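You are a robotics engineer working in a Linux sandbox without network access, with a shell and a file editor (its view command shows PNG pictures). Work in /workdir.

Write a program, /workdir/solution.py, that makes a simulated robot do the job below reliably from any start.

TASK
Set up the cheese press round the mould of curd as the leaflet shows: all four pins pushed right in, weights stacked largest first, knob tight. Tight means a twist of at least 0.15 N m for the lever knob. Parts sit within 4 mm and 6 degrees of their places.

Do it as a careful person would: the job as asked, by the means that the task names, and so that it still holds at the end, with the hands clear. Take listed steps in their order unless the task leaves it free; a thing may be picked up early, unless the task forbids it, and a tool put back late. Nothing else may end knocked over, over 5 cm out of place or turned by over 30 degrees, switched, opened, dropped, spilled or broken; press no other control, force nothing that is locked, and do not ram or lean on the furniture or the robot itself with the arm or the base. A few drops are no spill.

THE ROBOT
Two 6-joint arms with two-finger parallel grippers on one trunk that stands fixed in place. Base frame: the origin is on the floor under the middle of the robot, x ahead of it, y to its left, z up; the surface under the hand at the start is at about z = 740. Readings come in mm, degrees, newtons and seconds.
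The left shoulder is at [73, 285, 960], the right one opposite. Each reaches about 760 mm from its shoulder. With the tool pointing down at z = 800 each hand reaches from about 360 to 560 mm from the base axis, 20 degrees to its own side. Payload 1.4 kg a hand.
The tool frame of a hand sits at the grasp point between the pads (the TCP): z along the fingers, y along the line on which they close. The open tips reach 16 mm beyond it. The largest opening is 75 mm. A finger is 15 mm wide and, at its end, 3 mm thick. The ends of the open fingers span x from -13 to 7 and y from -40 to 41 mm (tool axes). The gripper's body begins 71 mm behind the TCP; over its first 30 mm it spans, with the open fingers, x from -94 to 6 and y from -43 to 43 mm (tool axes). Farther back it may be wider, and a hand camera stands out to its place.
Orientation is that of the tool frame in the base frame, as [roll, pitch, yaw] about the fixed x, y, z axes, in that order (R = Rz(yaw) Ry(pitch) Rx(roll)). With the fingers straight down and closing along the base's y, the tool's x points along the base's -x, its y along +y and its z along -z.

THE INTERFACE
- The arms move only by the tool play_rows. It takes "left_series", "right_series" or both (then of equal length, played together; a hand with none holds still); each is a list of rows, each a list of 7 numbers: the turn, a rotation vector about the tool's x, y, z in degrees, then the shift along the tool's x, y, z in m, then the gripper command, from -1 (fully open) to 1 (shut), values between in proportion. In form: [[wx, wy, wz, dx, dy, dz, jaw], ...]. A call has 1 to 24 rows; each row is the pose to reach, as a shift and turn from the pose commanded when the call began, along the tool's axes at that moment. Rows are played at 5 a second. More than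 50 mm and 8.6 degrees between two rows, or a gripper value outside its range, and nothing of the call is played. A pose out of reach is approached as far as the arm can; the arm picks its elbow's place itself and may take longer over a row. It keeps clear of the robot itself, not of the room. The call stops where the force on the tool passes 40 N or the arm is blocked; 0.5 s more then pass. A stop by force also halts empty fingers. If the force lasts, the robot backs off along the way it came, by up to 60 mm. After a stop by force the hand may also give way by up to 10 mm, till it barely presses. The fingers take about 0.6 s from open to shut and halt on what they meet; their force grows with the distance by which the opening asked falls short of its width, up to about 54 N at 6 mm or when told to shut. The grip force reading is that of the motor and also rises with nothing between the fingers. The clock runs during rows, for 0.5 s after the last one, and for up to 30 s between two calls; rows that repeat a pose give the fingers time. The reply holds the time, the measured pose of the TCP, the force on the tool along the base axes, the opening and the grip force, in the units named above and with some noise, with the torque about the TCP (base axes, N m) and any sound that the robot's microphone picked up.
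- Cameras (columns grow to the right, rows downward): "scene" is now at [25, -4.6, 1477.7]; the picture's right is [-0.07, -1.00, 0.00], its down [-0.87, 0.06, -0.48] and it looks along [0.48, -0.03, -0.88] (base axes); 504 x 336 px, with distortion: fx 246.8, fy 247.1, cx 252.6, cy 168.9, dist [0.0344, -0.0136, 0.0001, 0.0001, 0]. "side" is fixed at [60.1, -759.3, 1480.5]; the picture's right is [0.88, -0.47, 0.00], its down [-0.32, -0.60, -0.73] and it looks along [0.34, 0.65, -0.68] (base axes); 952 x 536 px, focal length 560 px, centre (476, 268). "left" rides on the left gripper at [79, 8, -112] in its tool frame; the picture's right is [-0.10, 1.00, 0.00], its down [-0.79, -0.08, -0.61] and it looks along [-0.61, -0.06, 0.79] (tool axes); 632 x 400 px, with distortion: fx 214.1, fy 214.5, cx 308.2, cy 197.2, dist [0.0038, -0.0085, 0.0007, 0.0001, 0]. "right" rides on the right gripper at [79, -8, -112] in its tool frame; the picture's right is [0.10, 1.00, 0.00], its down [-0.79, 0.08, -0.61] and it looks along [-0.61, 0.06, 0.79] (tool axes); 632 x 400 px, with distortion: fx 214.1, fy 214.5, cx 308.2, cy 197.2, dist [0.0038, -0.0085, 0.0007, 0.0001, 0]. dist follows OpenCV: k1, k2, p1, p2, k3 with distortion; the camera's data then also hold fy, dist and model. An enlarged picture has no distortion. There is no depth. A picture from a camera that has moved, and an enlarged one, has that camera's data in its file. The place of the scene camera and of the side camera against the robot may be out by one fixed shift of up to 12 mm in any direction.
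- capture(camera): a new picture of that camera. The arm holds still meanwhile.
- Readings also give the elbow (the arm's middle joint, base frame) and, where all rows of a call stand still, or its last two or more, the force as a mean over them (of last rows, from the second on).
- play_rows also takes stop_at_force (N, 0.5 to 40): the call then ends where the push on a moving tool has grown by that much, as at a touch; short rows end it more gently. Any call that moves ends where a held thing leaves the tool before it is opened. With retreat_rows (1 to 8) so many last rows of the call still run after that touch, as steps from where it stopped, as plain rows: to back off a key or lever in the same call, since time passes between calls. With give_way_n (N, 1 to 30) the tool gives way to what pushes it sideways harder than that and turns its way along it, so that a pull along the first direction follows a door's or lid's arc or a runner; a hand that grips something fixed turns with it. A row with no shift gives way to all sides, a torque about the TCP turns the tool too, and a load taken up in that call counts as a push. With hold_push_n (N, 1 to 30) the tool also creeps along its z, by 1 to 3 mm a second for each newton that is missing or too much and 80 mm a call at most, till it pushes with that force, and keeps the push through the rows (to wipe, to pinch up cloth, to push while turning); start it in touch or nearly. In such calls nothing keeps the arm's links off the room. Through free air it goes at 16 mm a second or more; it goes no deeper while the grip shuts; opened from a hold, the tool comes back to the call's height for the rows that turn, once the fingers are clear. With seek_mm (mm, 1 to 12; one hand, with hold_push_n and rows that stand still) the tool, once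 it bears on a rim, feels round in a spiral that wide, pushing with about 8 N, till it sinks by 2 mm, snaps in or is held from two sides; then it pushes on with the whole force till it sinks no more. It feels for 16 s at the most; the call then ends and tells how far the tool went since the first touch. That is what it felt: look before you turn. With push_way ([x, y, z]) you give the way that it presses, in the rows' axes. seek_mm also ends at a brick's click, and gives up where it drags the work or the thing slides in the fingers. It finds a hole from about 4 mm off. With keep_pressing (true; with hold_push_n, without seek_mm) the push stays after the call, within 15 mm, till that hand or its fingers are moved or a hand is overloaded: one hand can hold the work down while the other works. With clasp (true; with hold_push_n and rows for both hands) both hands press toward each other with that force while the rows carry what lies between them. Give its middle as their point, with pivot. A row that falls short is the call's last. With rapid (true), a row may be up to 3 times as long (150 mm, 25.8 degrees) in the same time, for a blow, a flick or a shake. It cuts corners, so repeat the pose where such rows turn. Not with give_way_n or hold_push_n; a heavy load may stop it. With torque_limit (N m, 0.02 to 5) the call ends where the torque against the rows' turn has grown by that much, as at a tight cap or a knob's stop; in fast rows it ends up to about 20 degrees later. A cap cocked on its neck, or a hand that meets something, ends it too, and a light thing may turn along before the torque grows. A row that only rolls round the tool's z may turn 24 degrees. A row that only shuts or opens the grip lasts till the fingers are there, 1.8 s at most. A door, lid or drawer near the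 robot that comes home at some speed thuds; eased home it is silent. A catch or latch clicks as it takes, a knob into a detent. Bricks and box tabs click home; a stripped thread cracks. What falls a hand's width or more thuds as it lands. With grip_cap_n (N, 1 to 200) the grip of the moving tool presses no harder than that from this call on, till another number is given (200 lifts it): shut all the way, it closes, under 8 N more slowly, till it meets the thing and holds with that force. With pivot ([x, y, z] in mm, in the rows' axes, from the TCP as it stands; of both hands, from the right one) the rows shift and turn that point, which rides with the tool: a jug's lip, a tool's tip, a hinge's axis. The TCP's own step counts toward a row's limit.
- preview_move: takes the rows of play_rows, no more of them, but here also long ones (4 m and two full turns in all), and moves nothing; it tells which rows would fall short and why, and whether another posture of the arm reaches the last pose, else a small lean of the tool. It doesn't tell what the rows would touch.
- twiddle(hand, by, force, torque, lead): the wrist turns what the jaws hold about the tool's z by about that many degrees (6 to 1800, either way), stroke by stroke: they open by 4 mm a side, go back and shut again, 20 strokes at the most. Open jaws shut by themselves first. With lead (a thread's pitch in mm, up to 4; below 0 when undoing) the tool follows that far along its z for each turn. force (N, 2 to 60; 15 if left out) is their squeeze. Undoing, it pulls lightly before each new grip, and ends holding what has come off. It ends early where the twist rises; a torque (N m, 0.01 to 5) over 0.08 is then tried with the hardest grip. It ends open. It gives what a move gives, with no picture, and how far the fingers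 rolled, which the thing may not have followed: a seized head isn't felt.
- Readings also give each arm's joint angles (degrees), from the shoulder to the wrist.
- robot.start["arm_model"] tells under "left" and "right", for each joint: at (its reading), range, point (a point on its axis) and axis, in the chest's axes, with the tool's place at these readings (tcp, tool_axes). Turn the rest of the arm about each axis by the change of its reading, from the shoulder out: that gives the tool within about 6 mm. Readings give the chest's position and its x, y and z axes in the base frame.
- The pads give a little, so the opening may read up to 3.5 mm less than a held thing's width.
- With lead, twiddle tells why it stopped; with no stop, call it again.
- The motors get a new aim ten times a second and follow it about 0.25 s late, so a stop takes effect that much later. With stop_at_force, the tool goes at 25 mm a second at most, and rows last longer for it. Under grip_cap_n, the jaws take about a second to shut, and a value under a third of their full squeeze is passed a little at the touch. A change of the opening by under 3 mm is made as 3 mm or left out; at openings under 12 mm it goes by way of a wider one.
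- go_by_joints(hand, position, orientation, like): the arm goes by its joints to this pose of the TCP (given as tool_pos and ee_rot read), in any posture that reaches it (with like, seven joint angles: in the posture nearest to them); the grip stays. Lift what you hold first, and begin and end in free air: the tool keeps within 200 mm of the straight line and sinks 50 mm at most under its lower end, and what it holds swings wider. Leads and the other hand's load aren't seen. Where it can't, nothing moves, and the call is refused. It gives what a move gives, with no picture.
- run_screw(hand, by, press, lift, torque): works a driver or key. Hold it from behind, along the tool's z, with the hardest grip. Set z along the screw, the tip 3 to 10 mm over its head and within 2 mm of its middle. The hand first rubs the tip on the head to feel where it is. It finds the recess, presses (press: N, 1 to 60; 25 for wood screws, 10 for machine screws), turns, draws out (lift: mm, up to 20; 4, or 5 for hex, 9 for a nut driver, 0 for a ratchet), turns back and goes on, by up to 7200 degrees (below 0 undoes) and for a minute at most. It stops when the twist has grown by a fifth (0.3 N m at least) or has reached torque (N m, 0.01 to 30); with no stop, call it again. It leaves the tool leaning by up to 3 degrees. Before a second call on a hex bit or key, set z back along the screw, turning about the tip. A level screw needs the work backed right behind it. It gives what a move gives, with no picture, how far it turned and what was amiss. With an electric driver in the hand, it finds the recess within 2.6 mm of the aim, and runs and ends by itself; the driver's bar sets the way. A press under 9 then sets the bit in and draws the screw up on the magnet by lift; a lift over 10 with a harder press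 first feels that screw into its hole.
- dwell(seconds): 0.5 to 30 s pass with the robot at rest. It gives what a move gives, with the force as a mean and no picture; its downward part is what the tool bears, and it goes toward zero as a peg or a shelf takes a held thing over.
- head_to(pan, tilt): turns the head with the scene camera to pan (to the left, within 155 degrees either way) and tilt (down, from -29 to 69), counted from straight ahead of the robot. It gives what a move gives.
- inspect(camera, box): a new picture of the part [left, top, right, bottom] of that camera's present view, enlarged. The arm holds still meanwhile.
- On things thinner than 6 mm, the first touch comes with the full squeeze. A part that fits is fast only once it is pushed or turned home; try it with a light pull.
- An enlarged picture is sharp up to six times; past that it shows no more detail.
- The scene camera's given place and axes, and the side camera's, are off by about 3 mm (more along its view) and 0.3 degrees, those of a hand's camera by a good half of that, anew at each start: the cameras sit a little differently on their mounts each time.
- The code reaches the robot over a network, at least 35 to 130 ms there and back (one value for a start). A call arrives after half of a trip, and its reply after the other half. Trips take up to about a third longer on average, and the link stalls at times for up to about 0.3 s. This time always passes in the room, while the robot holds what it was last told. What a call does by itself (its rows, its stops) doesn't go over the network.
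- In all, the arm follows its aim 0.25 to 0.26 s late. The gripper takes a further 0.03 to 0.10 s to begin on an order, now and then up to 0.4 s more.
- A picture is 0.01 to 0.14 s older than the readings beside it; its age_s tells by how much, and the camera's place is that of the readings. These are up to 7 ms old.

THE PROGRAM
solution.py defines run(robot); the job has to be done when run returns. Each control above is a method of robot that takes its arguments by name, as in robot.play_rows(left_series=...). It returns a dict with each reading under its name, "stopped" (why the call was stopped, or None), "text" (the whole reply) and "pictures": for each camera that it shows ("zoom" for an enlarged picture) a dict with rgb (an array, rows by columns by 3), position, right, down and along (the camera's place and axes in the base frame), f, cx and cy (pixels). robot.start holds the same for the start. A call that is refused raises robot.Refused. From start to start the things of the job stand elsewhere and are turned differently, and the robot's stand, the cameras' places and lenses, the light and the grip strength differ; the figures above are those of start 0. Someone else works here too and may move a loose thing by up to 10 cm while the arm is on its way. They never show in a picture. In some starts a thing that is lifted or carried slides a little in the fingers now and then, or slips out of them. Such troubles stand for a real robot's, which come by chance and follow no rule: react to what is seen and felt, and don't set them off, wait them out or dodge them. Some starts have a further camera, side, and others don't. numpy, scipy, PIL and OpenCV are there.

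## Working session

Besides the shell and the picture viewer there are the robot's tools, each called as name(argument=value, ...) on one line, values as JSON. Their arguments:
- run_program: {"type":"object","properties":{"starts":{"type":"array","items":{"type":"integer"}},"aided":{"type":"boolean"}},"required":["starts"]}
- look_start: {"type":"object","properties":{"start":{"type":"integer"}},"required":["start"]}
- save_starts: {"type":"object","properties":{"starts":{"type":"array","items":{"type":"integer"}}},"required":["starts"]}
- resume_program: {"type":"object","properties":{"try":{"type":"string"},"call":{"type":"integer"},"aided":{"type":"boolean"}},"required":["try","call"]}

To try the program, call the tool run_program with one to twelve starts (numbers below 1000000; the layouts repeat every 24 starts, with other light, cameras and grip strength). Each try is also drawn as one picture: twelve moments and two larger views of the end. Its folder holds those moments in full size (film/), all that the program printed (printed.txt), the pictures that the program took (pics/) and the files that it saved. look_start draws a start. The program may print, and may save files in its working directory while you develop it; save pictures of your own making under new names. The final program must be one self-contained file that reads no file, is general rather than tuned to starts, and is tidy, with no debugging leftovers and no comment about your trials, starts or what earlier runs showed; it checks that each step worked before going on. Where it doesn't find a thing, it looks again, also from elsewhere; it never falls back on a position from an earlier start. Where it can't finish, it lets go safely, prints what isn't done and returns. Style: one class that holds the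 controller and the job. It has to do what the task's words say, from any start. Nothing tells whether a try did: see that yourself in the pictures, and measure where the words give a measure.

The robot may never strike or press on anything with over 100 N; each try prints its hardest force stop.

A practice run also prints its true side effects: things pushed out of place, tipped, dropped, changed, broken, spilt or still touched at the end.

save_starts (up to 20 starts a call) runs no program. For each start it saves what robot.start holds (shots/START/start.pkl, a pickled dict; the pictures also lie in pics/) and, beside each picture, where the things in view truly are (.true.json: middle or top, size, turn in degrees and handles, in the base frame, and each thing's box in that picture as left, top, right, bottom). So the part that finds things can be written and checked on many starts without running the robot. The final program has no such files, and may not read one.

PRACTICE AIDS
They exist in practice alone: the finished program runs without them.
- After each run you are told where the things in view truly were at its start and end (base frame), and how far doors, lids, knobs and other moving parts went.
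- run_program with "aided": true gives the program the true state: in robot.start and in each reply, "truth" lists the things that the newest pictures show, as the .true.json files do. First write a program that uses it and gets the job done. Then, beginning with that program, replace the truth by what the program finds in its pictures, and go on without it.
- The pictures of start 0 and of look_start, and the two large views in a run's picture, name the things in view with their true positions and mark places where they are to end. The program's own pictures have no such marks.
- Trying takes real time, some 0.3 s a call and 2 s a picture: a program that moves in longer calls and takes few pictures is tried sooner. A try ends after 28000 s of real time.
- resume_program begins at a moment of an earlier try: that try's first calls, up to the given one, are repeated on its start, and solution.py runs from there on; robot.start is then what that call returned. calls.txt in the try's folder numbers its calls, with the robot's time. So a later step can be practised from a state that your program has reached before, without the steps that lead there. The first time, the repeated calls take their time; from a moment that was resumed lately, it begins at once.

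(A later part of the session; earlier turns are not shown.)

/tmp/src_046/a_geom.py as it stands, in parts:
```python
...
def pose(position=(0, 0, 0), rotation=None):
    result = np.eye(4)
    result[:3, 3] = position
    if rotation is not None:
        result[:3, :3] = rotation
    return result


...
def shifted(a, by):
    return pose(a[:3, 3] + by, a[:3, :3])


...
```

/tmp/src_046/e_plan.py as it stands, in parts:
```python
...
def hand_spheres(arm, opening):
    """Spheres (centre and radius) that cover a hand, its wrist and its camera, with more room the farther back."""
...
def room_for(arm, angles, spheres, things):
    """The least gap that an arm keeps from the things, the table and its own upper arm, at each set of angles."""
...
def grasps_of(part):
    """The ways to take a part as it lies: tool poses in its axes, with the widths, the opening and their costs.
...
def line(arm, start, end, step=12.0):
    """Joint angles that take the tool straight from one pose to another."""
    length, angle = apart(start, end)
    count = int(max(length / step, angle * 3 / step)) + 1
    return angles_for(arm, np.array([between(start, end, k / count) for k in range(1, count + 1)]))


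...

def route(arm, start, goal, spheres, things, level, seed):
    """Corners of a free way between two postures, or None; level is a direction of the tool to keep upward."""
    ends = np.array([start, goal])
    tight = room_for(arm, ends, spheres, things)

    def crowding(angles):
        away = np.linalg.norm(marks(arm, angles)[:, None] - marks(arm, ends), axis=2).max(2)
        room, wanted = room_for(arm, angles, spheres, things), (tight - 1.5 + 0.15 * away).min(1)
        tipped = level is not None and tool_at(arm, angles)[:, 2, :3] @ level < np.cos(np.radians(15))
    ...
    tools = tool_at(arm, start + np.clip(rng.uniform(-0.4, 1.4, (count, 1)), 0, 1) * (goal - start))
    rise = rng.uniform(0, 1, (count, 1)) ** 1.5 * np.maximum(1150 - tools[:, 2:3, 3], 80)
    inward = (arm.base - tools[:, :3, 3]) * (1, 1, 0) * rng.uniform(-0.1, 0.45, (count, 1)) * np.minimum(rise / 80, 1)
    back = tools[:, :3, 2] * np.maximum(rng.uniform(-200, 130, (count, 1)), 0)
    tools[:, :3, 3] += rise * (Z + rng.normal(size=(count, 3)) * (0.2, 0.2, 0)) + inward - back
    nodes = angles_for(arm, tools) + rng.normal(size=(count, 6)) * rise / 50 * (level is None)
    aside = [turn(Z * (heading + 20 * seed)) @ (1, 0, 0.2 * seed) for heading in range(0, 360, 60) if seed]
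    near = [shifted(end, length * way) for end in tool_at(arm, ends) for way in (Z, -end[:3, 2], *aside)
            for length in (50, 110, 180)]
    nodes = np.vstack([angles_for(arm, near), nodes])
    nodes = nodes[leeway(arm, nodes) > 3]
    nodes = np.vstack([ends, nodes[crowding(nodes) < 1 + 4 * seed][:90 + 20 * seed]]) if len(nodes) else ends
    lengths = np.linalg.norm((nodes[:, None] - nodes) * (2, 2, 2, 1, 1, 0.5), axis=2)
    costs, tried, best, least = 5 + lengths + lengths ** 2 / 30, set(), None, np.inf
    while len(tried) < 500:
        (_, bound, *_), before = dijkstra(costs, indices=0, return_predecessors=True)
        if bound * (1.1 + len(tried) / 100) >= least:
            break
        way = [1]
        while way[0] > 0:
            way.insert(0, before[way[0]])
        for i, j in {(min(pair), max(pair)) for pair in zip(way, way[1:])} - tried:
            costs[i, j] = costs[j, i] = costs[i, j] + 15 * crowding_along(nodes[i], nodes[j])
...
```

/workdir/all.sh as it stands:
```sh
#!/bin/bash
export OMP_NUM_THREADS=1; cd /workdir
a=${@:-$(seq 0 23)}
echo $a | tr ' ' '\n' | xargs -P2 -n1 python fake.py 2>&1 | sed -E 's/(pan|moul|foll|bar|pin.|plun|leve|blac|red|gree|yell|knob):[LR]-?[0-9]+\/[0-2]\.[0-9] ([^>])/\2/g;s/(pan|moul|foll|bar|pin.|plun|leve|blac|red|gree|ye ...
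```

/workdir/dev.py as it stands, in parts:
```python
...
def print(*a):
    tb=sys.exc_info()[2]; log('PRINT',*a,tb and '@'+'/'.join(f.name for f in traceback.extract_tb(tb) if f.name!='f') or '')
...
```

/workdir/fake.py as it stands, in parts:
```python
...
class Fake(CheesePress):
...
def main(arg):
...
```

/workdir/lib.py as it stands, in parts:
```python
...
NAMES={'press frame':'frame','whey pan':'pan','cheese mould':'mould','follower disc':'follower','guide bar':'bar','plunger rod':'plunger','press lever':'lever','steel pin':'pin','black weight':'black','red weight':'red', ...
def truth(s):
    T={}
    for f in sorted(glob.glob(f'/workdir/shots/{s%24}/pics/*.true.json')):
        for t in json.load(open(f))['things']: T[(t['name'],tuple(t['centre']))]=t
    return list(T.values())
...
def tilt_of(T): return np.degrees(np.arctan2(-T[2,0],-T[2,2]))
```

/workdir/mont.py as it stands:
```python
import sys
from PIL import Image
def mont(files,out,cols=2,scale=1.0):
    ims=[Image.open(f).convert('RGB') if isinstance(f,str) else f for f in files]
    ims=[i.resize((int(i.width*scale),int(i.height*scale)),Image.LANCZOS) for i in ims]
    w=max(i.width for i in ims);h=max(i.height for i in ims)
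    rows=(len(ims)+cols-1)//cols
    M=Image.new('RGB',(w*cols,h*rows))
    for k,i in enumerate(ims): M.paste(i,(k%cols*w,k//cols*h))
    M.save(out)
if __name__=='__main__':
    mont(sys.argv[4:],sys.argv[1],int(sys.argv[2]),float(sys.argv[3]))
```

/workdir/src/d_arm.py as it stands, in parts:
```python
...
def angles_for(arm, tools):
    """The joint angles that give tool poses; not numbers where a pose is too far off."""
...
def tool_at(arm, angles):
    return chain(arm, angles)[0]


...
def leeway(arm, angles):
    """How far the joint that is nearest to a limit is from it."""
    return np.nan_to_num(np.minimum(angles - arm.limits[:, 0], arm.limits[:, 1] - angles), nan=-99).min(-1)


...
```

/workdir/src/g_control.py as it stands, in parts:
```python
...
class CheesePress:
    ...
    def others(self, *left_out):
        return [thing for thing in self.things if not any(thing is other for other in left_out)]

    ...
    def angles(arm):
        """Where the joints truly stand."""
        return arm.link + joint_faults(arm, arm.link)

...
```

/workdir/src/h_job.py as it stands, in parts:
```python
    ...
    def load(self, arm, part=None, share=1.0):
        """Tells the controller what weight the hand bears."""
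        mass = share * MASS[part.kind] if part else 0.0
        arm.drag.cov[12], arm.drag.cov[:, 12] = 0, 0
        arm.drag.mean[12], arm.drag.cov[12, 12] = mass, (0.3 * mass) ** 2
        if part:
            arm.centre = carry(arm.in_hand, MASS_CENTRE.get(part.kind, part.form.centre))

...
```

```bash
cat /tmp/all_m26.txt | cut -c1-260; cd /workdir; cat src/f_search.py; cat d8.py; cat dl.sh
```

```text
0 bar:R20/4.6 >(420,-540,59) fram:L50/1.4 >(430,-29,-119) bar:R35/2.7 pin0:R0/3.2 >(300,-210,-59) pin1:R0/3.2 >(300,-210,-59) leve:R30/4.4 pin2:R0/3.3 >(300,-210,-59) red:R30/1.6 stroke r16/40 | 8s cpu, 734s sim
1 bar:R20/4.4 >(300,-570,59) fram:R50/9.1 >(444,-45,-158) bar:R35/2.5 pin0:R-5/4.7 >(420,-210,-29) pin1:R0/4.2 >(420,-210,-29) leve:L15/5.4 >(360,90,-149) leve:R30/3.6 pin2:R-5/6.3 >(390,90,-59) pin3:R-15/4.6 >(240,-180,-90) gree:R30/1.5 stroke r15/40 | 25s cp
2 moul:L25/1.6 >(480,390,105) bar:L25/4.2 >(450,510,0) fram:L50/1.5 >(429,-15,-80) bar:L35/2.4 pin0:R0/3.3 >(330,-510,0) pin1:R0/3.2 >(390,-480,-59) pin2:R0/3.4 >(330,-210,-59) pin3:R5/3.1 >(360,-270,-29) gree:R35/1.6 stroke r14/40 | 17s cpu, 743s sim
3 bar:R20/4.7 >(420,-600,-150) fram:R50/2.3 >(445,-45,-110) bar:R35/2.9 pin0:R0/5.5 >(360,-270,-59) pin0:L35/3.6 pin1:R5/3.0 >(420,-390,-59) leve:R30/4.3 pin2:R15/3.0 >(300,-240,-59) red:R35/1.6 stroke r15/40 | 9s cpu, 722s sim
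4 bar:R20/5.2 >(390,-600,59) fram:R50/2.3 >(475,-104,-110) bar:R35/3.4 pin0:R25/3.0 >(420,90,29) leve:R30/4.8 pin2:R25/3.1 >(420,90,29) red:R50/2.2 stroke r15/40 | 14s cpu, 697s sim
5 bar:L25/4.6 >(420,480,29) fram:L50/1.5 >(415,-14,-90) bar:L35/2.9 pin0:R15/2.9 >(450,-420,0) pin1:R15/2.6 >(480,-330,0) pin2:R20/3.3 >(480,-330,0) FAIL no hand can take the red to its place @mount/carry_plan/doubt | 11s cpu, 551s sim
6 bar:R15/5.5 >(390,-570,59) fram:R50/9.8 >(490,-89,-166) fram:L50/2.4 >(490,-90,-119) bar:R40/3.6 pin0:R10/2.8 >(360,-30,-29) pin1:R10/2.9 >(450,-390,29) leve:R30/5.0 pin2:R10/3.1 >(300,-210,-59) pin3:R15/3.0 >(450,-390,0) gree:R35/1.6 stroke r16/40 | 36s cpu
7 bar:L20/3.8 >(300,630,59) fram:L50/2.5 >(429,285,-120) bar:L30/2.1 pin0:R0/3.3 >(420,-60,-29) pin1:R0/3.3 >(420,-60,-29) leve:L20/3.6 pin2:R0/3.4 >(420,-60,-29) pin3:R0/3.3 >(420,-60,-29) gree:L30/1.6 stroke l17/40 | 14s cpu, 765s sim
8 bar:L35/7.4 >(510,690,29) fram:L50/1.1 >(429,195,-80) bar:L40/3.8 pin0:R0/3.3 >(390,-120,-59) pin1:R0/3.2 >(390,-120,-59) leve:L35/3.2 pin2:R0/3.4 >(390,-120,-59) pin3:R0/3.3 >(390,-120,-59) gree:R50/2.2 stroke l13/40 | 18s cpu, 752s sim
9 bar:R20/4.6 >(420,-570,59) fram:L50/1.2 >(415,-14,-110) bar:R35/2.7 pin0:R-5/4.0 >(330,-240,-59) pin1:R0/3.5 >(330,-420,-90) leve:R30/3.9 pin2:R0/3.4 >(300,-210,-59) red:R30/1.5 stroke r15/40 | 9s cpu, 737s sim
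10 bar:L15/4.5 >(270,660,90) fram:L50/1.3 >(399,210,-70) bar:L25/2.0 pin0:L0/3.4 >(240,30,-90) pin1:L0/3.3 >(240,-60,-90) plun:L50/3.6 pin2:R0/3.6 >(360,-180,-29) pin3:R0/3.4 >(300,-210,-59) gree:R50/2.5 stroke l13/40 | 14s cpu, 740s sim
11 bar:L25/3.9 >(510,510,29) blac:R25/2.7 >(480,-390,14) fram:R50/2.7 >(385,-44,-70) bar:L30/1.8 pin0:R0/3.4 >(240,-30,90) pin1:R0/3.3 >(360,-300,59) pin2:R0/3.4 >(360,-300,59) pin3:R0/3.3 >(360,-300,59) FAIL no hand can take the green to its place @mount/carr
12 bar:R20/4.4 >(330,-600,59) fram:R50/2.4 >(460,-90,-119) bar:R35/2.6 pin0:R-5/3.6 >(360,30,-29) pin1:R0/3.4 >(330,-480,-90) leve:R30/4.1 pin2:R0/5.5 >(360,-270,-29) pin2:L45/3.5 gree:R35/1.6 stroke r16/40 | 9s cpu, 736s sim
13 bar:R25/4.0 >(420,-570,-29) fram:L50/1.5 >(444,-44,-120) bar:R35/2.4 pin0:R0/3.7 >(300,0,-59) pin1:R0/3.4 >(330,-480,29) leve:L15/5.7 >(300,120,-90) leve:R30/3.8 pin2:R0/3.9 >(300,0,-59) pin3:R0/3.6 >(420,-330,-59) gree:R30/1.6 stroke r16/40 | 11s cpu, 769s
14 pan:L20/1.7 >(390,480,-120) bar:L20/5.0 >(390,660,0) fram:L50/1.6 >(415,60,-80) bar:L30/3.1 pin0:R10/3.7 >(450,-330,-29) pin1:R15/2.7 >(450,-330,-29) pin2:R5/3.6 >(270,-240,-90) red:R45/1.9 stroke r12/40 | 20s cpu, 725s sim
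15 bar:R35/5.6 >(450,-630,-150) leve:R30/8.4 >(600,-420,-149) blac:R20/2.8 >(360,-570,165) fram:R50/9.6 >(460,-104,-167) fram:L50/2.4 >(460,-104,-119) bar:R35/3.1 pin0:R50/5.3 leve:R30/4.4 pin2:R25/2.9 >(420,90,29) red:R50/2.3 stroke r16/40 | 66s cpu, 766s sim
16 bar:R20/4.6 >(420,-600,150) fram:R50/2.3 >(475,-135,-110) bar:R35/2.8 leve:R30/4.6 red:R35/1.7 FAIL no hand can take the green to its place @mount/carry_plan/doubt | 9s cpu, 530s sim
17 bar:L30/6.0 >(420,690,0) fram:L50/2.4 >(490,270,-120) bar:L40/3.8 pin0:R5/3.0 >(390,0,0) pin1:R10/2.7 >(390,0,0) leve:L-20/6.5 pin2:R15/2.9 >(420,0,0) pin3:R15/3.1 >(360,-30,0) gree:L50/3.2 yell:L50/3.1 stroke l15/40 | 20s cpu, 746s sim
18 bar:R20/4.6 >(420,-570,59) leve:R20/6.2 >(540,-450,119) blac:R25/2.8 >(360,90,-59) fram:R50/2.3 >(445,-59,-119) bar:R35/2.7 pin0:R10/3.9 >(390,-270,-29) pin1:R15/2.8 >(450,-480,-29) leve:R30/3.8 pin2:R15/4.0 >(390,-270,-29) red:R35/1.6 stroke r15/40 | 25s c
19 bar:R20/4.5 >(390,-600,0) fram:R50/2.3 >(474,-90,-119) bar:R35/2.8 pin0:R20/2.7 >(390,60,0) pin1:R5/3.0 >(330,-570,0) leve:R30/4.3 pin2:R10/3.3 >(300,-240,-59) pin3:R15/3.0 >(450,-420,0) gree:R35/1.6 stroke r16/40 | 11s cpu, 745s sim
20 bar:L20/4.2 >(390,630,29) fram:L50/2.4 >(475,330,-119) FAIL no hand can take the pan to its place @mount/carry_plan/doubt | 12s cpu, 51s sim
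21 bar:R25/4.1 >(420,-540,0) fram:R50/2.3 >(459,-74,-119) bar:R35/2.4 pin0:R5/3.1 >(360,30,29) pin1:R10/2.9 >(420,-480,-59) leve:R30/4.0 pin2:R5/3.2 >(300,-240,-59) red:R30/1.6 stroke r15/40 | 9s cpu, 728s sim
22 bar:L40/7.3 >(570,630,29) fram:L50/2.4 >(459,240,-119) bar:L40/4.2 pin0:R5/3.3 >(450,-180,-59) pin1:R5/3.3 >(450,-180,-59) leve:L30/5.5 pin2:R5/3.5 >(450,-180,-59) pin3:R10/3.2 >(450,-180,-59) gree:L40/1.7 stroke l16/40 | 19s cpu, 771s sim
23 bar:L35/5.4 >(480,690,59) fram:L50/11.1 >(445,299,169) fram:L30/3.0 >(444,300,-119) bar:L35/2.8 pin0:R0/3.4 >(360,-180,-29) pin1:R0/3.3 >(360,-180,-29) leve:L25/4.0 pin2:R0/3.4 >(390,-150,-29) pin3:L5/3.1 >(240,0,-90) red:R50/5.1 knob:R20/1.9 >(390,-150,45)


# ------------------------------------------------------------------------------------------ searching

WORK_AREA, CELL = np.array([(130, -830), (900, 830)]), 3.0
# How the colours show against the table's, in light and in shade: the features' means and spreads.
PALETTE = (("table", (0.01, 0, 0), (0.05, 0.028, 0.007)), ("table", (-0.22, -0.02, -0.017), (0.14, 0.055, 0.013)),
           ("wood", (0.1, 0.49, 0.035), (0.09, 0.07, 0.015)), ("wood", (-0.23, 0.69, 0.06), (0.17, 0.11, 0.03)),
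           ("white steel shiny", (0.19, 0.23, -0.015), (0.15, 0.07, 0.012)),
           ("brown", (-0.23, 0.58, -0.13), (0.18, 0.08, 0.025)), ("black", (-0.52, 0.06, -0.06), (0.18, 0.045, 0.012)),
           ("red", (-0.17, 0.69, -0.43), (0.16, 0.11, 0.06)), ("green", (-0.19, 0.04, 0.34), (0.16, 0.04, 0.05)),
           ("yellow", (0.14, 0.64, 0.19), (0.12, 0.08, 0.027)))
UNMODELLED = ("robot", "hand", "leaflet", "stranger", "unseen")  # things whose looks aren't known
TWINS = dict(knob=(0, 30), frame=(0, 180), lever=(0, 180), pin=(0, 180))  # turns that only edges tell apart
LOW = 45.0  # things lower than this above the table hide nothing, and a part may lie on them


def in_view(view, points):
    pixels, depth = project(view, points)
    return (depth > 20) & (pixels > 0).all(-1) & (pixels < view.size - 1).all(-1)


def within(lines, points, margin):
    return (points[..., :2] @ lines[:, :2].T + lines[:, 2]).max(-1) < -margin


def in_reach(points):
    return np.hypot(points[..., 0] - 73, np.abs(points[..., 1]) - 285) < 730


def grid(area, height=0.0, cell=CELL):
    xs, ys = np.meshgrid(*[np.arange(low, high, cell) for low, high in area.T], indexing="ij")
    return np.stack([xs, ys, 0 * xs + TABLE + height], -1)


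def colour_shares(view):
    """For each colour of the palette, how likely each pixel is to show it."""
    if not hasattr(view, "shares"):
        features = np.log(cv2.GaussianBlur(view.rgb, (0, 0), 0.7) + 10) @ FEATURES.T.astype(np.float32)
        points = grid(np.array([(220, -600), (650, 700)]), 0, 6)
        columns, rows = project(view, points[in_view(view, points)])[0].astype(int).T
        samples = features[rows, columns]
        blue = samples[(samples[:, 1] < -0.1) & (samples[:, 0] > 3.4)]
        features -= np.median(blue, 0) if len(blue) > 50 else (3.79, -0.27, 0.01)
        odds = np.array([(4 + (((features - mean) / spread) ** 2).sum(-1)) ** -3.5 / spread.prod()
                         for mean, spread in np.float32([row[1:] for row in PALETTE])])
        view.shares = odds / odds.sum(0)
    return view.shares


def covered(view, things, margin=1):
    """The pixels that things take up: for each colour, and last those of their tall pieces."""
    masks = np.zeros((len(COLOUR) + 1, *view.size[::-1]), np.uint8)
    for thing in things:
        for piece in thing.form.pieces:
            corners = carry(thing.pose, piece.corners)
            pixels, depth = project(view, corners)
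            layers = [*COLOUR.values()] if thing.kind in UNMODELLED else [piece.colour]
            for layer in layers + [-1] * int(corners[:, 2].max() > TABLE + LOW) if depth.min() > 5 else ():
                cv2.fillConvexPoly(masks[layer], cv2.convexHull(pixels.round().astype(np.int32)), 1)
    return np.array([cv2.dilate(mask, np.ones((2 * margin + 1,) * 2)) for mask in masks]) > 0


def evidence(view, form, known, table):
    """How much each pixel on the table speaks for a shape, by a colour of its own that is unaccounted for, or against."""
    margins = [copy_at(thing, shifted(thing.pose, (x, y, 0)))
               for thing in known if thing.kind == "leaflet" for x in (-22, 22) for y in (-22, 22)]
    masks, (result, top) = covered(view, known + margins), np.zeros((2, *view.size[::-1]), np.float32)
    masks[COLOUR["table"]], doubt = True, np.where(masks[-1], np.float32(-0.2), np.float32(-1))
    for (names, *_), share in zip(PALETTE, colour_shares(view)):
        colours = [COLOUR[name] for name in names.split()]
        own = bool(form.colours & set(colours))
        result += share * np.where(masks[colours].any(0), doubt * (0.3 if own else 1), np.float32(1 if own else -0.3))
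    points = grid(WORK_AREA, 0, 6)
    pixels = project(view, points[in_view(view, points) & within(table, points, 6)])[0].round().astype(np.int32)
    return result * (cv2.fillConvexPoly(top, cv2.convexHull(pixels), 1) if len(pixels) else 0)


def plan_view(views, images, area, height=0.0):
    """Images that go with the views, laid on a level plane; later views go over earlier ones."""
    points = grid(area, height)
    result = np.zeros(points.shape[:2], np.float32)
    for view, image in zip(views, images):
        pixels, depth = project(view, points)
        pixels[depth < 20] = -9
        cv2.remap(image, pixels.astype(np.float32), None, cv2.INTER_LINEAR, result, cv2.BORDER_TRANSPARENT)
    return result


def filling(form, lie):
    """Evenly spread points that fill a shape as it lies on the ground, in a few level slices."""
    corners = carry(lie, form.edges[:, :3])
    low, high = corners.min(0), corners.max(0)
    shares = np.arange(1, 8000)[:, None] * 1.22074 ** -np.arange(1.0, 4.0) % 1
    points, slices = low + shares * (high - low), steps(0, high[2], np.clip(form.radius / 8, 5, 16))
    points[:, 2] = slices[(shares[:, 2] * len(slices)).astype(int)]
    return points[distance(form, carry(inverse(lie), points)) < 0.5][:int(60 + form.radius / 2)]


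def likely_places(views, images, form, lie, yaws, table, count):
    """The poses on the table at which a shape takes in most of the evidence, with the mean of that."""
    points, spots = filling(form, lie), grid(WORK_AREA, 0, 10)
    spots = spots[np.any([in_view(view, spots) for view in views], 0) & within(table, spots, -20)][:, :2]
    if len(spots) < 4:
        return []
    pad = int(np.hypot(points[:, 0], points[:, 1]).max() / CELL) + 2
    area = np.array([spots.min(0) - pad * CELL, spots.max(0) + (pad + 1) * CELL])
    cells = grid(area)
    layers = {height: plan_view(views, images, area, height) for height in np.unique(points[:, 2])}
    cells = cells[pad:-pad, pad:-pad]
    best, turned = np.zeros((2, *cells.shape[:2]), np.float32)
    for yaw in yaws:
        offsets = (points @ turn(Z * yaw)[:2].T / CELL).round().astype(int) + pad
        score = np.zeros_like(best)
        for (i, j), height in zip(offsets, points[:, 2]):
            score += layers[height][i:i + len(best), j:j + best.shape[1]]
        turned[score > best] = yaw
        best = np.maximum(best, score)
    best *= (within(table, cells, 0) & in_reach(cells)) / np.float32(len(points))
    found = []
    while len(found) < count and best.max() > 0.05:
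        i, j = np.unravel_index(best.argmax(), best.shape)
        found.append((best[i, j], upright(cells[i, j], turned[i, j]) @ lie))
        cv2.circle(best, (int(j), int(i)), int(min(form.radius, 45) / CELL), 0, -1)
    return found


def settle(form, place, view, props):
    """Slides a pose along the line of sight to where the shape rests on one of the props, or else on the table."""
    centre, bottom = carry(place, form.centre), carry(place, form.edges[:, :3])[:, 2].min()
    heights, sight = np.arange(0.0, 200.0, 1.5), view.pose[:3, 3] - centre
    shifts = np.outer(heights + TABLE - bottom, sight / max(sight[2], 30))
    free = gaps_between(props, part_spheres(form, place)[:, :3] + shifts[:, None], 0.0, 5.0) > -2.5
    rests = [k + 1 for k in np.flatnonzero(free[1:-1] & ~free[:-2]) + 1
             if heights[k] < 6 or cast(props, centre + shifts[k], -Z[None])[0][0] < centre[2] - bottom + 8]
    return shifted(place, shifts[max([k for k in rests if heights[k] < LOW], default=0 if free[0] else min(rests, default=0))])


def judge(view, image, thing, known, turns, shifts):
    """Fits a thing to a view within the turns and shifts, and scores how well its edges and colours are borne out."""
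    fit([view], [thing], [freedom([thing], carry(thing.pose, thing.form.centre), turns, shifts)], known, 1, (4, 2.5))
    inside, near, around = [covered(view, [thing], margin).any(0) for margin in (0, 2, 5)]
    weight = cv2.blur(inside.astype(np.float32), (3, 3)) ** 4
    match = ((image * weight).sum() - 0.5 * np.maximum(image[around & ~near], 0).sum()) / (weight.sum() + 10)
    thing.score = thing.support * min(thing.seen / 15, 1) + 0.5 * match
    return thing


def search(views, kind, known, table, dropped=False):
    """Looks for a thing among the known ones; gives what it finds, the likeliest first.

    A part that may have been dropped is also looked for toppled, lying on other things and propped against them.
    """
    form, finds = SHAPES[kind], []
    images = [evidence(view, form, known, table) for view in views]
    blots = [cv2.dilate(cv2.erode(image, np.ones((3, 3))), np.ones((5, 5))) for image in images]

    def try_out(place, turns, shifts, handicap, props):
        points = carry(place, list(itertools.product(*zip(form.low, form.high))))
        view, image = max(zip(views, images), key=lambda pair: (in_view(pair[0], points).sum(), pair[0].focal[0]))
        thing = Record(kind=kind, form=form, pose=settle(form, place, view, props), handicap=handicap)
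        finds.append(judge(view, image, thing, known, turns, shifts))
        thing.pose, thing.score = settle(form, thing.pose, view, props), thing.score - handicap

    props = [thing for thing in known if dropped and thing.kind not in UNMODELLED]
    for tumble in [0] + (TUMBLES[kind].angles if dropped and kind in TUMBLES else []):
        plain = kind in ROUND and tumble % 180 == 0
        yaws = [0] if plain else range(-20, 21, 4) if kind == "leaflet" else range(0, 360, 5 if form.radius > 60 else 10)
        turns, shift = 0 if plain and kind != "knob" else np.clip(400 / form.radius, 3, 10), max(form.radius / 25, 5)
        places = likely_places(views, blots, form, lying(kind, tumble), yaws, table, 5)
        for (share, place), yaw in itertools.product(places, TWINS.get(kind, (0,))):
            if share > 0.5 * places[0][0]:
                place, handicap = about(place[:3, 3], Z * yaw) @ place, 0.05 * (tumble != 0)
                try_out(place, (0, 0, turns), (shift, shift, 0), handicap, props)
                if finds[-1].pose[2, 3] > place[2, 3] + 3:
                    try_out(place, (0, 0, turns), (shift, shift, 0), handicap + 0.03, ())
    for thing in sorted(finds, key=lambda thing: -thing.score)[:3 * dropped]:
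        try_out(thing.pose, (9, 9, 3), 4, thing.handicap + 0.1, props)
    return sorted(finds, key=lambda thing: -thing.score)


def lies_alike(thing, place):
    """Whether a thing lies much as it would at another pose."""
    length, angle = apart(thing.pose, place)
    return length < 15 and (angle_between(thing.pose[:3, 2], place[:3, 2]) if thing.kind in ROUND else angle) < 25


def table_top(views):
    """The lines that bound as much of the table as the pictures show."""
    blue = (plan_view(views, [colour_shares(view)[:2].sum(0) for view in views], WORK_AREA) > 0.7).astype(np.uint8)
    _, labels, stats, _ = cv2.connectedComponentsWithStats(cv2.morphologyEx(blue, cv2.MORPH_OPEN, np.ones((5, 5))))
    large = 1 + np.flatnonzero(stats[1:, cv2.CC_STAT_AREA] > 2000)
    return ConvexHull(WORK_AREA[0] + CELL * np.argwhere(np.isin(labels, large))).equations


def strangers(views, known, table):
    """Tall obstacles over the large patches of the table that neither show its colour nor are explained."""
    points = grid(WORK_AREA)
    images = [(1 - colour_shares(view)[:2].sum(0)) * ~covered(view, known).any(0) for view in views]
    odd = (plan_view(views, images, WORK_AREA) > 0.9) & within(table, points, 10)
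    count, labels = cv2.connectedComponents(cv2.morphologyEx(odd.astype(np.uint8), cv2.MORPH_OPEN, np.ones((9, 9))))
    patches = [points[labels == k] for k in range(1, count) if (labels == k).sum() * CELL ** 2 > 2500]
    rims = [cv2.boxPoints(cv2.minAreaRect(patch[:, :2].astype(np.float32))).round() for patch in patches]
    return [Record(kind="stranger", pose=pose(), form=shape(
        [hull([(*corner, z) for corner in rim for z in (TABLE, TABLE + 280)])], spacing=500)) for rim in rims]
def run(robot):
    job=begin(robot); job.survey(); world(job)
    rng=np.random.default_rng(int(abs(job.parts['frame'].pose[1,3])*1000))
    names=['pin0','pin3','knob','plunger','follower','mould','pan','bar','lever','black','red','green','yellow','knob','lever']
    for name in list(dict.fromkeys(rng.permutation(names)))[:6]:
        part=job.parts[name]; todo=[1]
        def step(part):
            job.set_upright(part)
            spots=free_spots(part,job.others(part),job.on_table,32)
            spots=spots[(np.abs(spots[:,1,3]-job.parts['frame'].pose[1,3])<480)&(spots[:,0,3]>300)]
            spots=spots[rng.permutation(len(spots))[:8]]
            plan=best_carry(job.arms,part,seat([g for s in spots for g in alike(part.kind,s)[::3]]),job.others(part))
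            if not plan: raise Trouble('no plan')
            job.take(part,plan); arm=plan.arm
            if todo:
                todo.pop(); base=rng.random()<0.35 and part.form.radius<60
                for k in range(200):
                    h=rng.uniform(40,220); goal=shifted(plan.goal,h*Z)
                    if base and k<150: goal[:2,3]=carry(job.parts['frame'].pose,(rng.uniform(100,140),rng.uniform(-45,45),0))[:2]; goal[2,3]+=30
                    tool=goal@inverse(arm.in_hand); t=rng.uniform(-45,45)
                    tool=about(tool[:3,3],t*(tool[:3,0] if part.kind in('bar','lever') else tool[:3,1])*(part.kind!='mould'))@tool
                    q=angles_for(arm,tool)
                    if leeway(arm,q)>10 and room_for(arm,q[None],job.spheres(arm),job.others(part))[0]>25: break
                job.travel(arm,tool); log('DROP',name,'h %.0f tilt %.0f base %d'%(h,t,base),carry(part.pose,part.form.centre))
                if part.kind in('pan','mould'): job.rest(arm,8,grip_cap_n=1)
                held=arm.held; arm.held=None; arm.jaw=1-min(arm.width+10,75)/37.5
                job.slide(arm,shifted(tool,(*rng.normal(size=2)*10,15)),free=False,grip_cap_n=200); arm.jaw=1; arm.held=held; job.rest(arm,5)
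            job.lay(arm,plan.goal); job.look(arm,part); log('LAID',name,'%.2f'%part.support,[(t['centre'],t['tilt']) for t in Spy.truth if NAMES[t['name']]==part.kind][:4])
        try:
            ok=job.persist(step,part); log('RESULT',name,ok)
            if not ok:
                job.persist(job.stand_clear)
                if part.lost: part.lost=False; part.pose=None
        except Exception: log(traceback.format_exc()); break
    job.persist(job.stand_clear); job.table_views()
ATTEMPTS=4
#!/bin/bash
for d in runs/$1_*; do echo "## $d"; grep -E "DROP|FOUND|PRINT|LAID|RESULT .* False|Error|STOPPED" $d/log.txt | grep -v "slipped out\|looked for anew" | sed -e 's/array//g' -e 's/  */ /g' -e 's/\[ /[/g' -e 's/ \]/]/g' -e 's/; the commanded pose.*//' -e 's/@persist.persist\?//' -e 's/\.0\([],]\)/\1/g' -e 's/^\[\([0-9]*\) [0-9]*\]/\1/' -e 's/PRINT Mishap://' | cut -c1-${W:-150}; done
```

```bash
cat /tmp/all_p26.txt | cut -c1-200; grep FAIL /tmp/all_m26.txt | sed 's/^\([0-9]*\) .*FAIL/\1 FAIL/'
```

```text
0 bar:L35/2.9 pin0:R-10/3.7 >(330,-240,-59) pin1:R0/3.4 >(360,-510,0) pin2:R0/3.5 >(330,-240,-59) red:R30/1.6 stroke r15/40 | 5s cpu, 670s sim
1 bar:L25/4.0 >(570,300,-29) fram:L50/10.6 >(475,-59,-7) fram:R50/2.6 >(475,-59,-70) bar:L35/2.3 pin0:R-20/4.7 >(330,-390,-90) pin1:R-5/3.7 >(360,-360,-59) leve:R10/4.4 >(330,-90,-59) pin2:R0/3.5 >(33
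2 bar:R15/5.4 >(510,-540,-120) fram:L50/1.1 >(489,-44,-119) bar:R35/3.4 pin0:R0/3.3 >(360,60,-29) pin1:R0/3.4 >(390,-450,-90) leve:R30/3.9 pin2:R0/3.4 >(330,-210,-59) pin3:R5/3.4 >(390,-240,-59) gree:
3 blac:R20/2.8 >(420,-600,29) fram:R50/2.3 >(505,-75,-110) bar:R35/2.7 pin0:R0/3.7 >(360,-270,-59) pin1:R5/3.1 >(420,-390,-59) leve:R30/4.4 pin2:R50/4.9 gree:R30/1.6 stroke r16/40 | 20s cpu, 701s sim
4 bar:R20/4.2 >(390,-600,59) fram:R50/2.4 >(505,-105,-120) bar:R30/2.4 pin0:R15/2.8 >(390,0,0) leve:R30/3.8 pin2:R15/3.0 >(330,-210,-59) red:R40/1.7 stroke r16/40 | 17s cpu, 713s sim
5 bar:R20/4.3 >(360,-540,59) fram:L50/1.4 >(445,0,-110) bar:R35/2.5 pin0:R20/3.9 >(300,210,59) pin1:R15/2.9 >(480,-330,29) leve:R30/3.9 pin2:R10/3.6 >(300,-300,-90) red:R50/2.2 stroke r16/40 | 17s cpu
6 bar:R15/4.5 >(390,-570,59) fram:R50/9.7 >(505,-60,-166) fram:L50/2.4 >(505,-60,-119) bar:R35/2.7 pin0:R10/3.3 >(360,-30,0) pin1:R10/3.0 >(450,-390,29) leve:R30/4.1 pin2:R15/3.2 >(330,-210,-59) pin3:
7 bar:L20/3.8 >(300,630,59) fram:L50/2.6 >(459,285,-119) bar:L25/2.0 pin0:R0/3.2 >(420,-60,-29) pin1:R0/3.2 >(420,-60,-29) leve:L20/3.5 pin2:R0/3.4 >(420,-60,-29) pin3:R0/3.2 >(420,-60,-29) gree:L30/1
8 bar:L30/4.7 >(540,630,0) fram:L50/1.3 >(430,149,-80) bar:L30/2.4 pin0:R0/3.4 >(390,-120,-59) pin1:R0/3.2 >(390,-120,-59) pin2:R0/3.4 >(390,-150,-59) pin3:R0/3.4 >(390,-150,-59) gree:R40/1.7 stroke l
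9 bar:R40/3.5 pin0:R-20/4.3 >(330,-240,-59) pin1:R-10/3.9 >(330,-390,-90) leve:L50/5.3 pin2:R0/3.6 >(330,-240,-59) red:R30/1.6 stroke r15/40 | 8s cpu, 681s sim
10 bar:L20/4.5 >(510,600,0) fram:L50/1.7 >(429,210,-59) bar:L25/1.8 pin0:L0/3.4 >(240,-60,-90) pin1:L0/3.4 >(240,-90,-90) pin2:R0/3.4 >(360,-180,-29) pin3:R5/3.5 >(390,-180,-29) gree:R50/2.3 stroke l1
11 blac:R20/2.8 >(510,-390,14) fram:L50/1.1 >(459,0,-110) bar:R35/2.4 pin0:R0/3.3 >(390,-210,-59) pin1:R0/3.3 >(390,-210,-59) leve:R30/4.0 pin2:R0/3.6 >(390,-210,-59) pin3:R0/3.7 >(390,-210,-59) gree:
12 fram:R50/2.5 >(475,-45,-70) bar:L35/2.2 pin0:R-20/4.4 >(360,-270,-59) pin1:R0/3.5 >(360,-450,-90) pin2:R0/3.6 >(330,-480,-90) red:R35/1.6 stroke r13/40 | 7s cpu, 654s sim
13 fram:L50/1.6 >(505,-15,-80) bar:L40/3.2 pin0:R0/3.4 >(390,-450,-90) pin1:R0/3.3 >(390,-450,-90) leve:L35/6.1 pin2:R0/3.6 >(360,-210,-59) pin3:R0/3.5 >(390,-270,-59) gree:R35/1.6 stroke r13/40 | 11s
14 bar:R20/4.6 >(420,-450,-120) blac:R25/2.8 >(570,-330,-90) fram:L50/1.5 >(460,0,-110) bar:R35/2.8 pin0:R10/3.2 >(360,120,29) pin1:R15/3.0 >(450,-270,59) leve:R30/4.1 pin2:R10/3.4 >(270,-270,-90) red
15 bar:R35/6.1 >(510,-630,-150) leve:R15/5.8 >(420,-570,59) blac:R20/2.9 >(510,-330,-165) fram:R50/9.4 >(505,-90,-167) fram:L50/2.4 >(505,-90,-119) bar:R35/3.3 pin0:R15/3.0 >(360,-270,-59) leve:R30/4.
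16 bar:R20/3.9 >(420,-600,150) fram:R50/2.3 >(505,-119,-119) bar:R30/2.1 pin0:R35/5.6 leve:R30/3.8 pin2:R50/4.5 gree:R50/2.1 stroke r17/40 | 11s cpu, 627s sim
17 bar:L25/4.1 >(420,690,0) fram:L50/2.5 >(490,270,-119) bar:L30/2.3 pin0:R5/2.9 >(390,0,0) pin1:R10/2.8 >(420,0,0) leve:L-15/4.0 pin2:R15/3.2 >(450,-180,-59) pin3:R15/3.1 >(360,-30,0) gree:L45/2.0 st
18 bar:R20/4.6 >(420,-600,59) blac:R20/2.8 >(510,-330,165) fram:L70/1.7 >(505,-90,-110) bar:R35/2.8 pin0:R10/3.7 >(420,-540,-59) pin1:R15/2.8 >(450,-480,0) leve:R30/4.1 pin2:R15/2.9 >(360,-60,-29) red
19 bar:R20/4.0 >(420,-600,0) fram:R50/2.3 >(504,-75,-119) bar:R35/2.3 pin0:R20/2.7 >(390,30,0) pin1:R5/3.0 >(360,-570,0) leve:R30/4.0 pin2:R10/3.1 >(330,-240,-59) pin3:R15/3.2 >(450,-420,0) gree:R30/1
20 bar:L20/3.7 >(390,630,29) fram:L50/1.3 >(459,195,-70) bar:L25/1.9 pin0:R15/3.0 >(510,-120,-59) pin1:R15/2.8 >(540,-120,29) pin2:R15/3.1 >(510,-120,-59) red:R50/2.2 stroke l13/40 | 28s cpu, 728s sim
21 bar:L25/4.6 >(570,420,-90) fram:R50/2.4 >(460,-74,-70) bar:L35/2.6 pin0:R5/2.9 >(330,-510,0) pin1:R10/2.8 >(420,-480,-59) pin2:R15/2.9 >(420,-480,-59) red:R30/1.6 stroke r14/40 | 13s cpu, 688s sim
22 bar:L25/5.0 >(510,660,59) fram:L50/1.1 >(460,179,-80) bar:L30/2.4 pin0:R5/3.3 >(450,-180,-59) pin1:R5/3.1 >(450,-180,-59) leve:L20/3.3 pin2:R5/3.3 >(450,-180,-59) pin3:R10/3.1 >(450,-180,-59) gree:
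23 bar:R35/6.4 >(450,-210,150) fram:L50/10.2 >(445,225,3) fram:L30/2.4 >(445,225,-59) bar:L40/4.3 pin0:R0/3.4 >(360,-180,-29) pin1:R0/3.3 >(390,-150,-29) pin2:R0/3.3 >(390,-150,-29) pin3:L5/3.3 >(240,
5 FAIL no hand can take the red to its place @mount/carry_plan/doubt | 11s cpu, 551s sim
11 FAIL no hand can take the green to its place @mount/carry_plan/doubt | 18s cpu, 655s sim
16 FAIL no hand can take the green to its place @mount/carry_plan/doubt | 9s cpu, 530s sim
20 FAIL no hand can take the pan to its place @mount/carry_plan/doubt | 12s cpu, 51s sim
```

```bash
cd /workdir; for b in -12 -19; do echo BX $b; BX=$b ./all.sh 5 11 16 20 8 10 | sed 's/^\([0-9]*\) .*\(FAIL\|stroke\)/\1 \2/'; done; python - <<'E'
from lib import *
for s in range(24):
    T=truth(s); r=[(round(float(np.hypot(t['centre'][0]-73,abs(t['centre'][1])-285))),NAMES[t['name']],t['centre'][:2]) for t in T]
    print(s,sorted(r)[-2:])
E
```

```text
BX -12
5 stroke r16/40 | 10s cpu, 718s sim
8 stroke l12/40 | 21s cpu, 752s sim
10 stroke l13/40 | 16s cpu, 739s sim
11 stroke r15/40 | 24s cpu, 763s sim
16 stroke r16/40 | 12s cpu, 625s sim
20 FAIL no hand can take the pan to its place @mount/carry_plan/doubt | 20s cpu, 51s sim
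BX -19
5 stroke r16/40 | 13s cpu, 718s sim
8 stroke l12/40 | 20s cpu, 751s sim
10 stroke l13/40 | 15s cpu, 741s sim
11 FAIL no free way for the left arm @mount/insert/travel | 24s cpu, 102s sim
16 stroke r16/40 | 10s cpu, 626s sim
20 FAIL no hand can take the pan to its place @mount/carry_plan/doubt | 15s cpu, 51s sim
0 [(488, 'green', [561.0, -304.0]), (490, 'red', [552.0, -390.0])]
1 [(494, 'knob', [542.0, -440.0]), (629, 'red', [694.0, -384.0])]
2 [(557, 'frame', [556.0, -8.0]), (600, 'knob', [588.0, -592.0])]
3 [(525, 'frame', [547.0, -60.0]), (530, 'pan', [596.0, 197.0])]
4 [(617, 'red', [673.0, -430.0]), (629, 'knob', [663.0, -503.0])]
5 [(643, 'green', [707.0, -178.0]), (659, 'red', [732.0, -263.0])]
6 [(577, 'pan', [648.0, 238.0]), (583, 'knob', [526.0, -652.0])]
7 [(509, 'follower', [445.0, 633.0]), (582, 'pan', [618.0, 490.0])]
8 [(585, 'red', [652.0, -201.0]), (607, 'pan', [656.0, 453.0])]
9 [(485, 'frame', [492.0, -40.0]), (568, 'knob', [594.0, -510.0])]
10 [(573, 'red', [593.0, -44.0]), (653, 'plunger', [601.0, 669.0])]
11 [(539, 'green', [576.0, -92.0]), (603, 'red', [667.0, -179.0])]
12 [(518, 'green', [587.0, -351.0]), (526, 'pan', [591.0, 196.0])]
13 [(558, 'red', [627.0, -352.0]), (566, 'plunger', [635.0, 215.0])]
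14 [(527, 'knob', [575.0, -447.0]), (584, 'red', [657.0, -267.0])]
15 [(568, 'frame', [602.0, -77.0]), (622, 'red', [667.0, -469.0])]
16 [(569, 'knob', [555.0, -587.0]), (658, 'green', [726.0, -362.0])]
17 [(553, 'pan', [577.0, 513.0]), (628, 'green', [633.0, 1.0])]
18 [(596, 'knob', [634.0, -485.0]), (630, 'pan', [703.0, 260.0])]
19 [(535, 'yellow', [566.0, -494.0]), (600, 'red', [662.0, -400.0])]
20 [(599, 'follower', [568.0, 623.0]), (663, 'pan', [707.0, 479.0])]
21 [(495, 'green', [568.0, -298.0]), (584, 'knob', [626.0, -472.0])]
22 [(615, 'red', [674.0, -154.0]), (638, 'pan', [675.0, 496.0])]
23 [(579, 'pan', [563.0, 593.0]), (624, 'red', [643.0, -30.0])]
```

```bash
cd /workdir; export OMP_NUM_THREADS=1; cat > t57.py <<'E'
from fake import *
j=Fake(sys.argv[1]); part=j.parts[sys.argv[2]]
g=grasps_of(part)
for arm in j.arms:
    tools=part.pose@g.tools; q=angles_for(arm,tools); lw=leeway(arm,q)
    print(arm.name,len(q),'reachable',(lw>0).sum(),(lw>5).sum())
    q2=angles_for(arm,pose(Z*55)@tools); lw2=leeway(arm,q2)
    sp=hand_spheres(arm,g.opening)
    for k in np.flatnonzero(lw>-12)[:30]:
        print(q[k].round(),lw[k].round(),lw2[k].round(),'tilt %.0f'%tilt_of(tools[k]),'room',room_for(arm,q[k][None],sp,j.things).round(1),room_for(arm,q[k][None],sp,[]).round(1),room_for(arm,q[k][None],sp,[part]).round(1))
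E
BX=-12 python t57.py 20 pan
```

```text
left 720 reachable 14 12
[ 17.  79.  18.  45. -28.  31.] 6.0 -2.0 tilt 45 room [7.5] [11.5] [7.5]
[ 18.  74.  33.  32. -31.  30.] 21.0 18.0 tilt 50 room [7.5] [11.5] [7.5]
[ 14.  77.  25.  35. -16.  17.] 13.0 9.0 tilt 45 room [7.5] [11.5] [7.5]
[ 14.  71.  39.  22. -18.  16.] 27.0 25.0 tilt 50 room [7.5] [11.5] [7.5]
[11. 80. 18. 37. -4.  4.] 6.0 -1.0 tilt 45 room [7.5] [11.5] [7.5]
[11. 74. 35. 21. -4.  3.] 23.0 21.0 tilt 50 room [7.5] [11.5] [7.5]
[ 22.  86.  10.  36. -12.  11.] -2.0 -99.0 tilt 50 room [7.5] [11.5] [7.5]
[ 9. 81. 19. 30.  9. -8.] 7.0 4.0 tilt 50 room [7.5] [11.5] [7.5]
[20. 83. 13. 39.  1. -1.] 1.0 -99.0 tilt 45 room [7.5] [11.5] [7.5]
[20. 75. 33. 22.  1. -1.] 21.0 19.0 tilt 50 room [7.5] [11.5] [7.5]
[ 17.  77.  25.  35.  13. -14.] 13.0 8.0 tilt 45 room [7.5] [11.5] [7.5]
[ 17.  72.  39.  21.  15. -13.] 27.0 25.0 tilt 50 room [7.5] [11.5] [7.5]
[ 14.  78.  21.  42.  25. -28.] 9.0 3.0 tilt 45 room [7.5] [11.5] [7.5]
[ 13.  73.  35.  29.  28. -26.] 23.0 21.0 tilt 50 room [7.5] [11.5] [7.5]
[ 10.  82.  15.  49.  39. -43.] 3.0 -5.0 tilt 50 room [-3.2] [11.5] [7.5]
right 720 reachable 0 0
```

```bash
cd /workdir; export OMP_NUM_THREADS=1; sed -i 's/^g=grasps_of(part)/print(j.parts["frame"].pose[:3,3],bearing(j.parts["frame"].pose[:,0])); j.place_frame(j.parts["frame"]); print(j.out); g=grasps_of(part)/' t57.py; BX=-12 python t57.py 20 pan; BX=0 python fake.py 20;  BX=-19 python fake.py 11
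```

```text
[510. 180. 740.] -90.0
['bar:L20/3.8', '>(390,630,29)', 'fram:L50/2.4', '>(475,330,-119)']
left 720 reachable 14 12
[ 17.  79.  18.  45. -28.  31.] 6.0 -2.0 tilt 45 room [-25.9] [11.5] [7.5]
[ 18.  74.  33.  32. -31.  30.] 21.0 18.0 tilt 50 room [-35.6] [11.5] [7.5]
[ 14.  77.  25.  35. -16.  17.] 13.0 9.0 tilt 45 room [-37.7] [11.5] [7.5]
[ 14.  71.  39.  22. -18.  16.] 27.0 25.0 tilt 50 room [-48.2] [11.5] [7.5]
[11. 80. 18. 37. -4.  4.] 6.0 -1.0 tilt 45 room [-19.9] [11.5] [7.5]
[11. 74. 35. 21. -4.  3.] 23.0 21.0 tilt 50 room [-34.4] [11.5] [7.5]
[ 22.  86.  10.  36. -12.  11.] -2.0 -99.0 tilt 50 room [7.5] [11.5] [7.5]
[ 9. 81. 19. 30.  9. -8.] 7.0 4.0 tilt 50 room [-17.9] [11.5] [7.5]
[20. 83. 13. 39.  1. -1.] 1.0 -99.0 tilt 45 room [-8.9] [11.5] [7.5]
[20. 75. 33. 22.  1. -1.] 21.0 19.0 tilt 50 room [-22.5] [11.5] [7.5]
[ 17.  77.  25.  35.  13. -14.] 13.0 8.0 tilt 45 room [-29.] [11.5] [7.5]
[ 17.  72.  39.  21.  15. -13.] 27.0 25.0 tilt 50 room [-46.8] [11.5] [7.5]
[ 14.  78.  21.  42.  25. -28.] 9.0 3.0 tilt 45 room [-34.8] [11.5] [7.5]
[ 13.  73.  35.  29.  28. -26.] 23.0 21.0 tilt 50 room [-48.1] [11.5] [7.5]
[ 10.  82.  15.  49.  39. -43.] 3.0 -5.0 tilt 50 room [-17.] [11.5] [7.5]
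right 720 reachable 0 0
20 bar:L20/3.7 >(390,630,29) fram:L50/2.5 >(474,314,-119) pan:L50/4.7 moul:L25/1.0 foll:L40/1.4 bar:L30/2.0 pin0:L15/2.7 >(390,30,-29) pin0:L25/1.3 pin1:L15/2.7 >(390,30,-29) pin1:L25/1.2 plun:L45/1.6 leve:L25/4.1 pin2:R15/3.0 >(390,30,-29) pin2:L30/1.5 pin3:L20/3.2 blac:L30/1.4 red:L50/2.6 gree:L40/1.7 yell:L35/1.7 knob:L45/1.5 stroke l16/40 | 19s cpu, 683s sim
11 bar:L20/3.7 >(510,510,29) blac:R25/2.7 >(480,-390,29) fram:L50/1.5 >(400,45,-79) pan:L25/1.0 FAIL no free way for the left arm @mount/insert/travel | 19s cpu, 102s sim
```

```bash
cd /workdir; export OMP_NUM_THREADS=1; cat > t58.py <<'E'
from fake import *
j=main(sys.argv[1]); L=j.loc; arm=L['arm']; q=np.array([j.angles(arm),L['goal']]); print(q.round(), tool_at(arm,q)[:,:3,3].round())
print(room_for(arm,q,L['spheres'],j.others(arm.held)))
for t in j.others(arm.held):
    r=room_for(arm,q,L['spheres'],[t])
    if r.min()<11: print(t.kind,r)
T=tool_at(arm,q[1])
for d in (Z,-T[:3,2],-X,Y,-Y):
  qq=line(arm,T,shifted(T,120*d),15); print(d,room_for(arm,qq,L['spheres'],j.others(arm.held)).round(),leeway(arm,qq).round())
E
BX=-19 python t58.py 11
```

```text
11 bar:L20/3.7 >(510,510,29) blac:R25/2.7 >(480,-390,29) fram:L50/1.5 >(400,45,-79) pan:L25/1.0 FAIL no free way for the left arm @mount/insert/travel | 18s cpu, 102s sim
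[[  5.  39.  75.  42.  -7.  16.]
 [-35.  22. 101.  39. -18.  43.]] [[516. 329. 823.]
 [338.  69. 829.]]
[30. 15.]
[0. 0. 1.] [15. 15. 15. 15. 15. 15. 15. 15. 15.] [60. 57. 54. 51. 48. 45. 42. 39. 36.]
[-0.07  0.42  0.91] [  9.   2.  -4. -10.  -5.  -5.   1.   8.] [60. 57. 54. 51. 47. 44. 41. 38.]
[-1. -0. -0.] [13. 11. 11. 13. 17. 20. 10.  3. -1.] [58. 55. 52. 49. 47. 44. 42. 39. 37.]
[0. 1. 0.] [  0. -10. -14. -17. -20. -22. -25. -23.] [59. 57. 55. 54. 52. 51. 50. 50.]
[-0. -1. -0.] [  2. -11.  -4.   3.   5.   7.  10.   7.  -0.] [62. 62. 62. 61. 61. 60. 60. 59. 58.]
```

```bash
cd /workdir; export OMP_NUM_THREADS=1; cat >> t58.py <<'E'
qq=line(arm,T,shifted(T,260*Z),15); print(room_for(arm,qq,L['spheres'],j.others(arm.held)).round(),leeway(arm,qq).round())
for seed in range(8):
    t0=time.time(); r=route(arm,q[0],q[1],L['spheres'],j.others(arm.held),None,seed); print(seed,r is not None and tool_at(arm,r)[:,:3,3].round(),time.time()-t0)
pickle.dump((arm,q,L['spheres'],j.others(arm.held)),open('/tmp/route.pkl','wb'))
E
BX=-19 python t58.py 11 | tail -22
```

```text
 [338.  69. 829.]]
[30. 15.]
[0. 0. 1.] [15. 15. 15. 15. 15. 15. 15. 15. 15.] [60. 57. 54. 51. 48. 45. 42. 39. 36.]
[-0.07  0.42  0.91] [  9.   2.  -4. -10.  -5.  -5.   1.   8.] [60. 57. 54. 51. 47. 44. 41. 38.]
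[-1. -0. -0.] [13. 11. 11. 13. 17. 20. 10.  3. -1.] [58. 55. 52. 49. 47. 44. 42. 39. 37.]
[0. 1. 0.] [  0. -10. -14. -17. -20. -22. -25. -23.] [59. 57. 55. 54. 52. 51. 50. 50.]
[-0. -1. -0.] [  2. -11.  -4.   3.   5.   7.  10.   7.  -0.] [62. 62. 62. 61. 61. 60. 60. 59. 58.]
[15. 15. 15. 15. 15. 15. 15. 15. 16. 16. 16. 22. 30. 30. 30. 30. 30. 30.] [59. 56. 53. 50. 47. 44. 40. 37. 34. 31. 27. 24. 21. 17. 14. 10.  6.  1.]
0 False 0.4463467597961426
1 False 1.5143067836761475
2 False 1.2516725063323975
3 False 1.2266407012939453
4 False 1.2153410911560059
5 False 1.3111484050750732
6 [[516. 329. 823.]
 [506. 238. 867.]
 [421.  73. 941.]
 [359.  64. 939.]
 [338.  69. 939.]
 [338.  69. 830.]
 [338.  69. 829.]] 0.613492488861084
7 False 1.290928840637207
```

```bash
cd /workdir; export OMP_NUM_THREADS=1; cat > t59.py <<'E'
from lib import *
import time
arm,q,sp,th=pickle.load(open('/tmp/route.pkl','rb'))
src=open('src/e_plan.py').read(); src=src[src.index('def route('):]
for name,a,b in [('4len','(50, 110, 180)','(50, 110, 165, 215)'),('tries','len(tried) < 500','len(tried) < 500 + 300 * seed'),('sq','lengths ** 2 / 30','lengths ** 2 / 10')]:
    exec(src.replace(a,b)); t0=time.time()
    print(name,[route(arm,q[0],q[1],sp,th,None,seed) is not None for seed in range(5)],[route(arm,q[1],q[0],sp,th,None,seed) is not None for seed in range(5)],time.time()-t0)
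E
python t59.py
```

```text
4len [False, False, False, True, False] [False, False, True, True, True] 10.06326413154602
tries [False, False, True, True, True] [False, False, True, True, True] 13.592242002487183
sq [False, False, True, True, False] [False, False, True, True, True] 9.570586442947388
```

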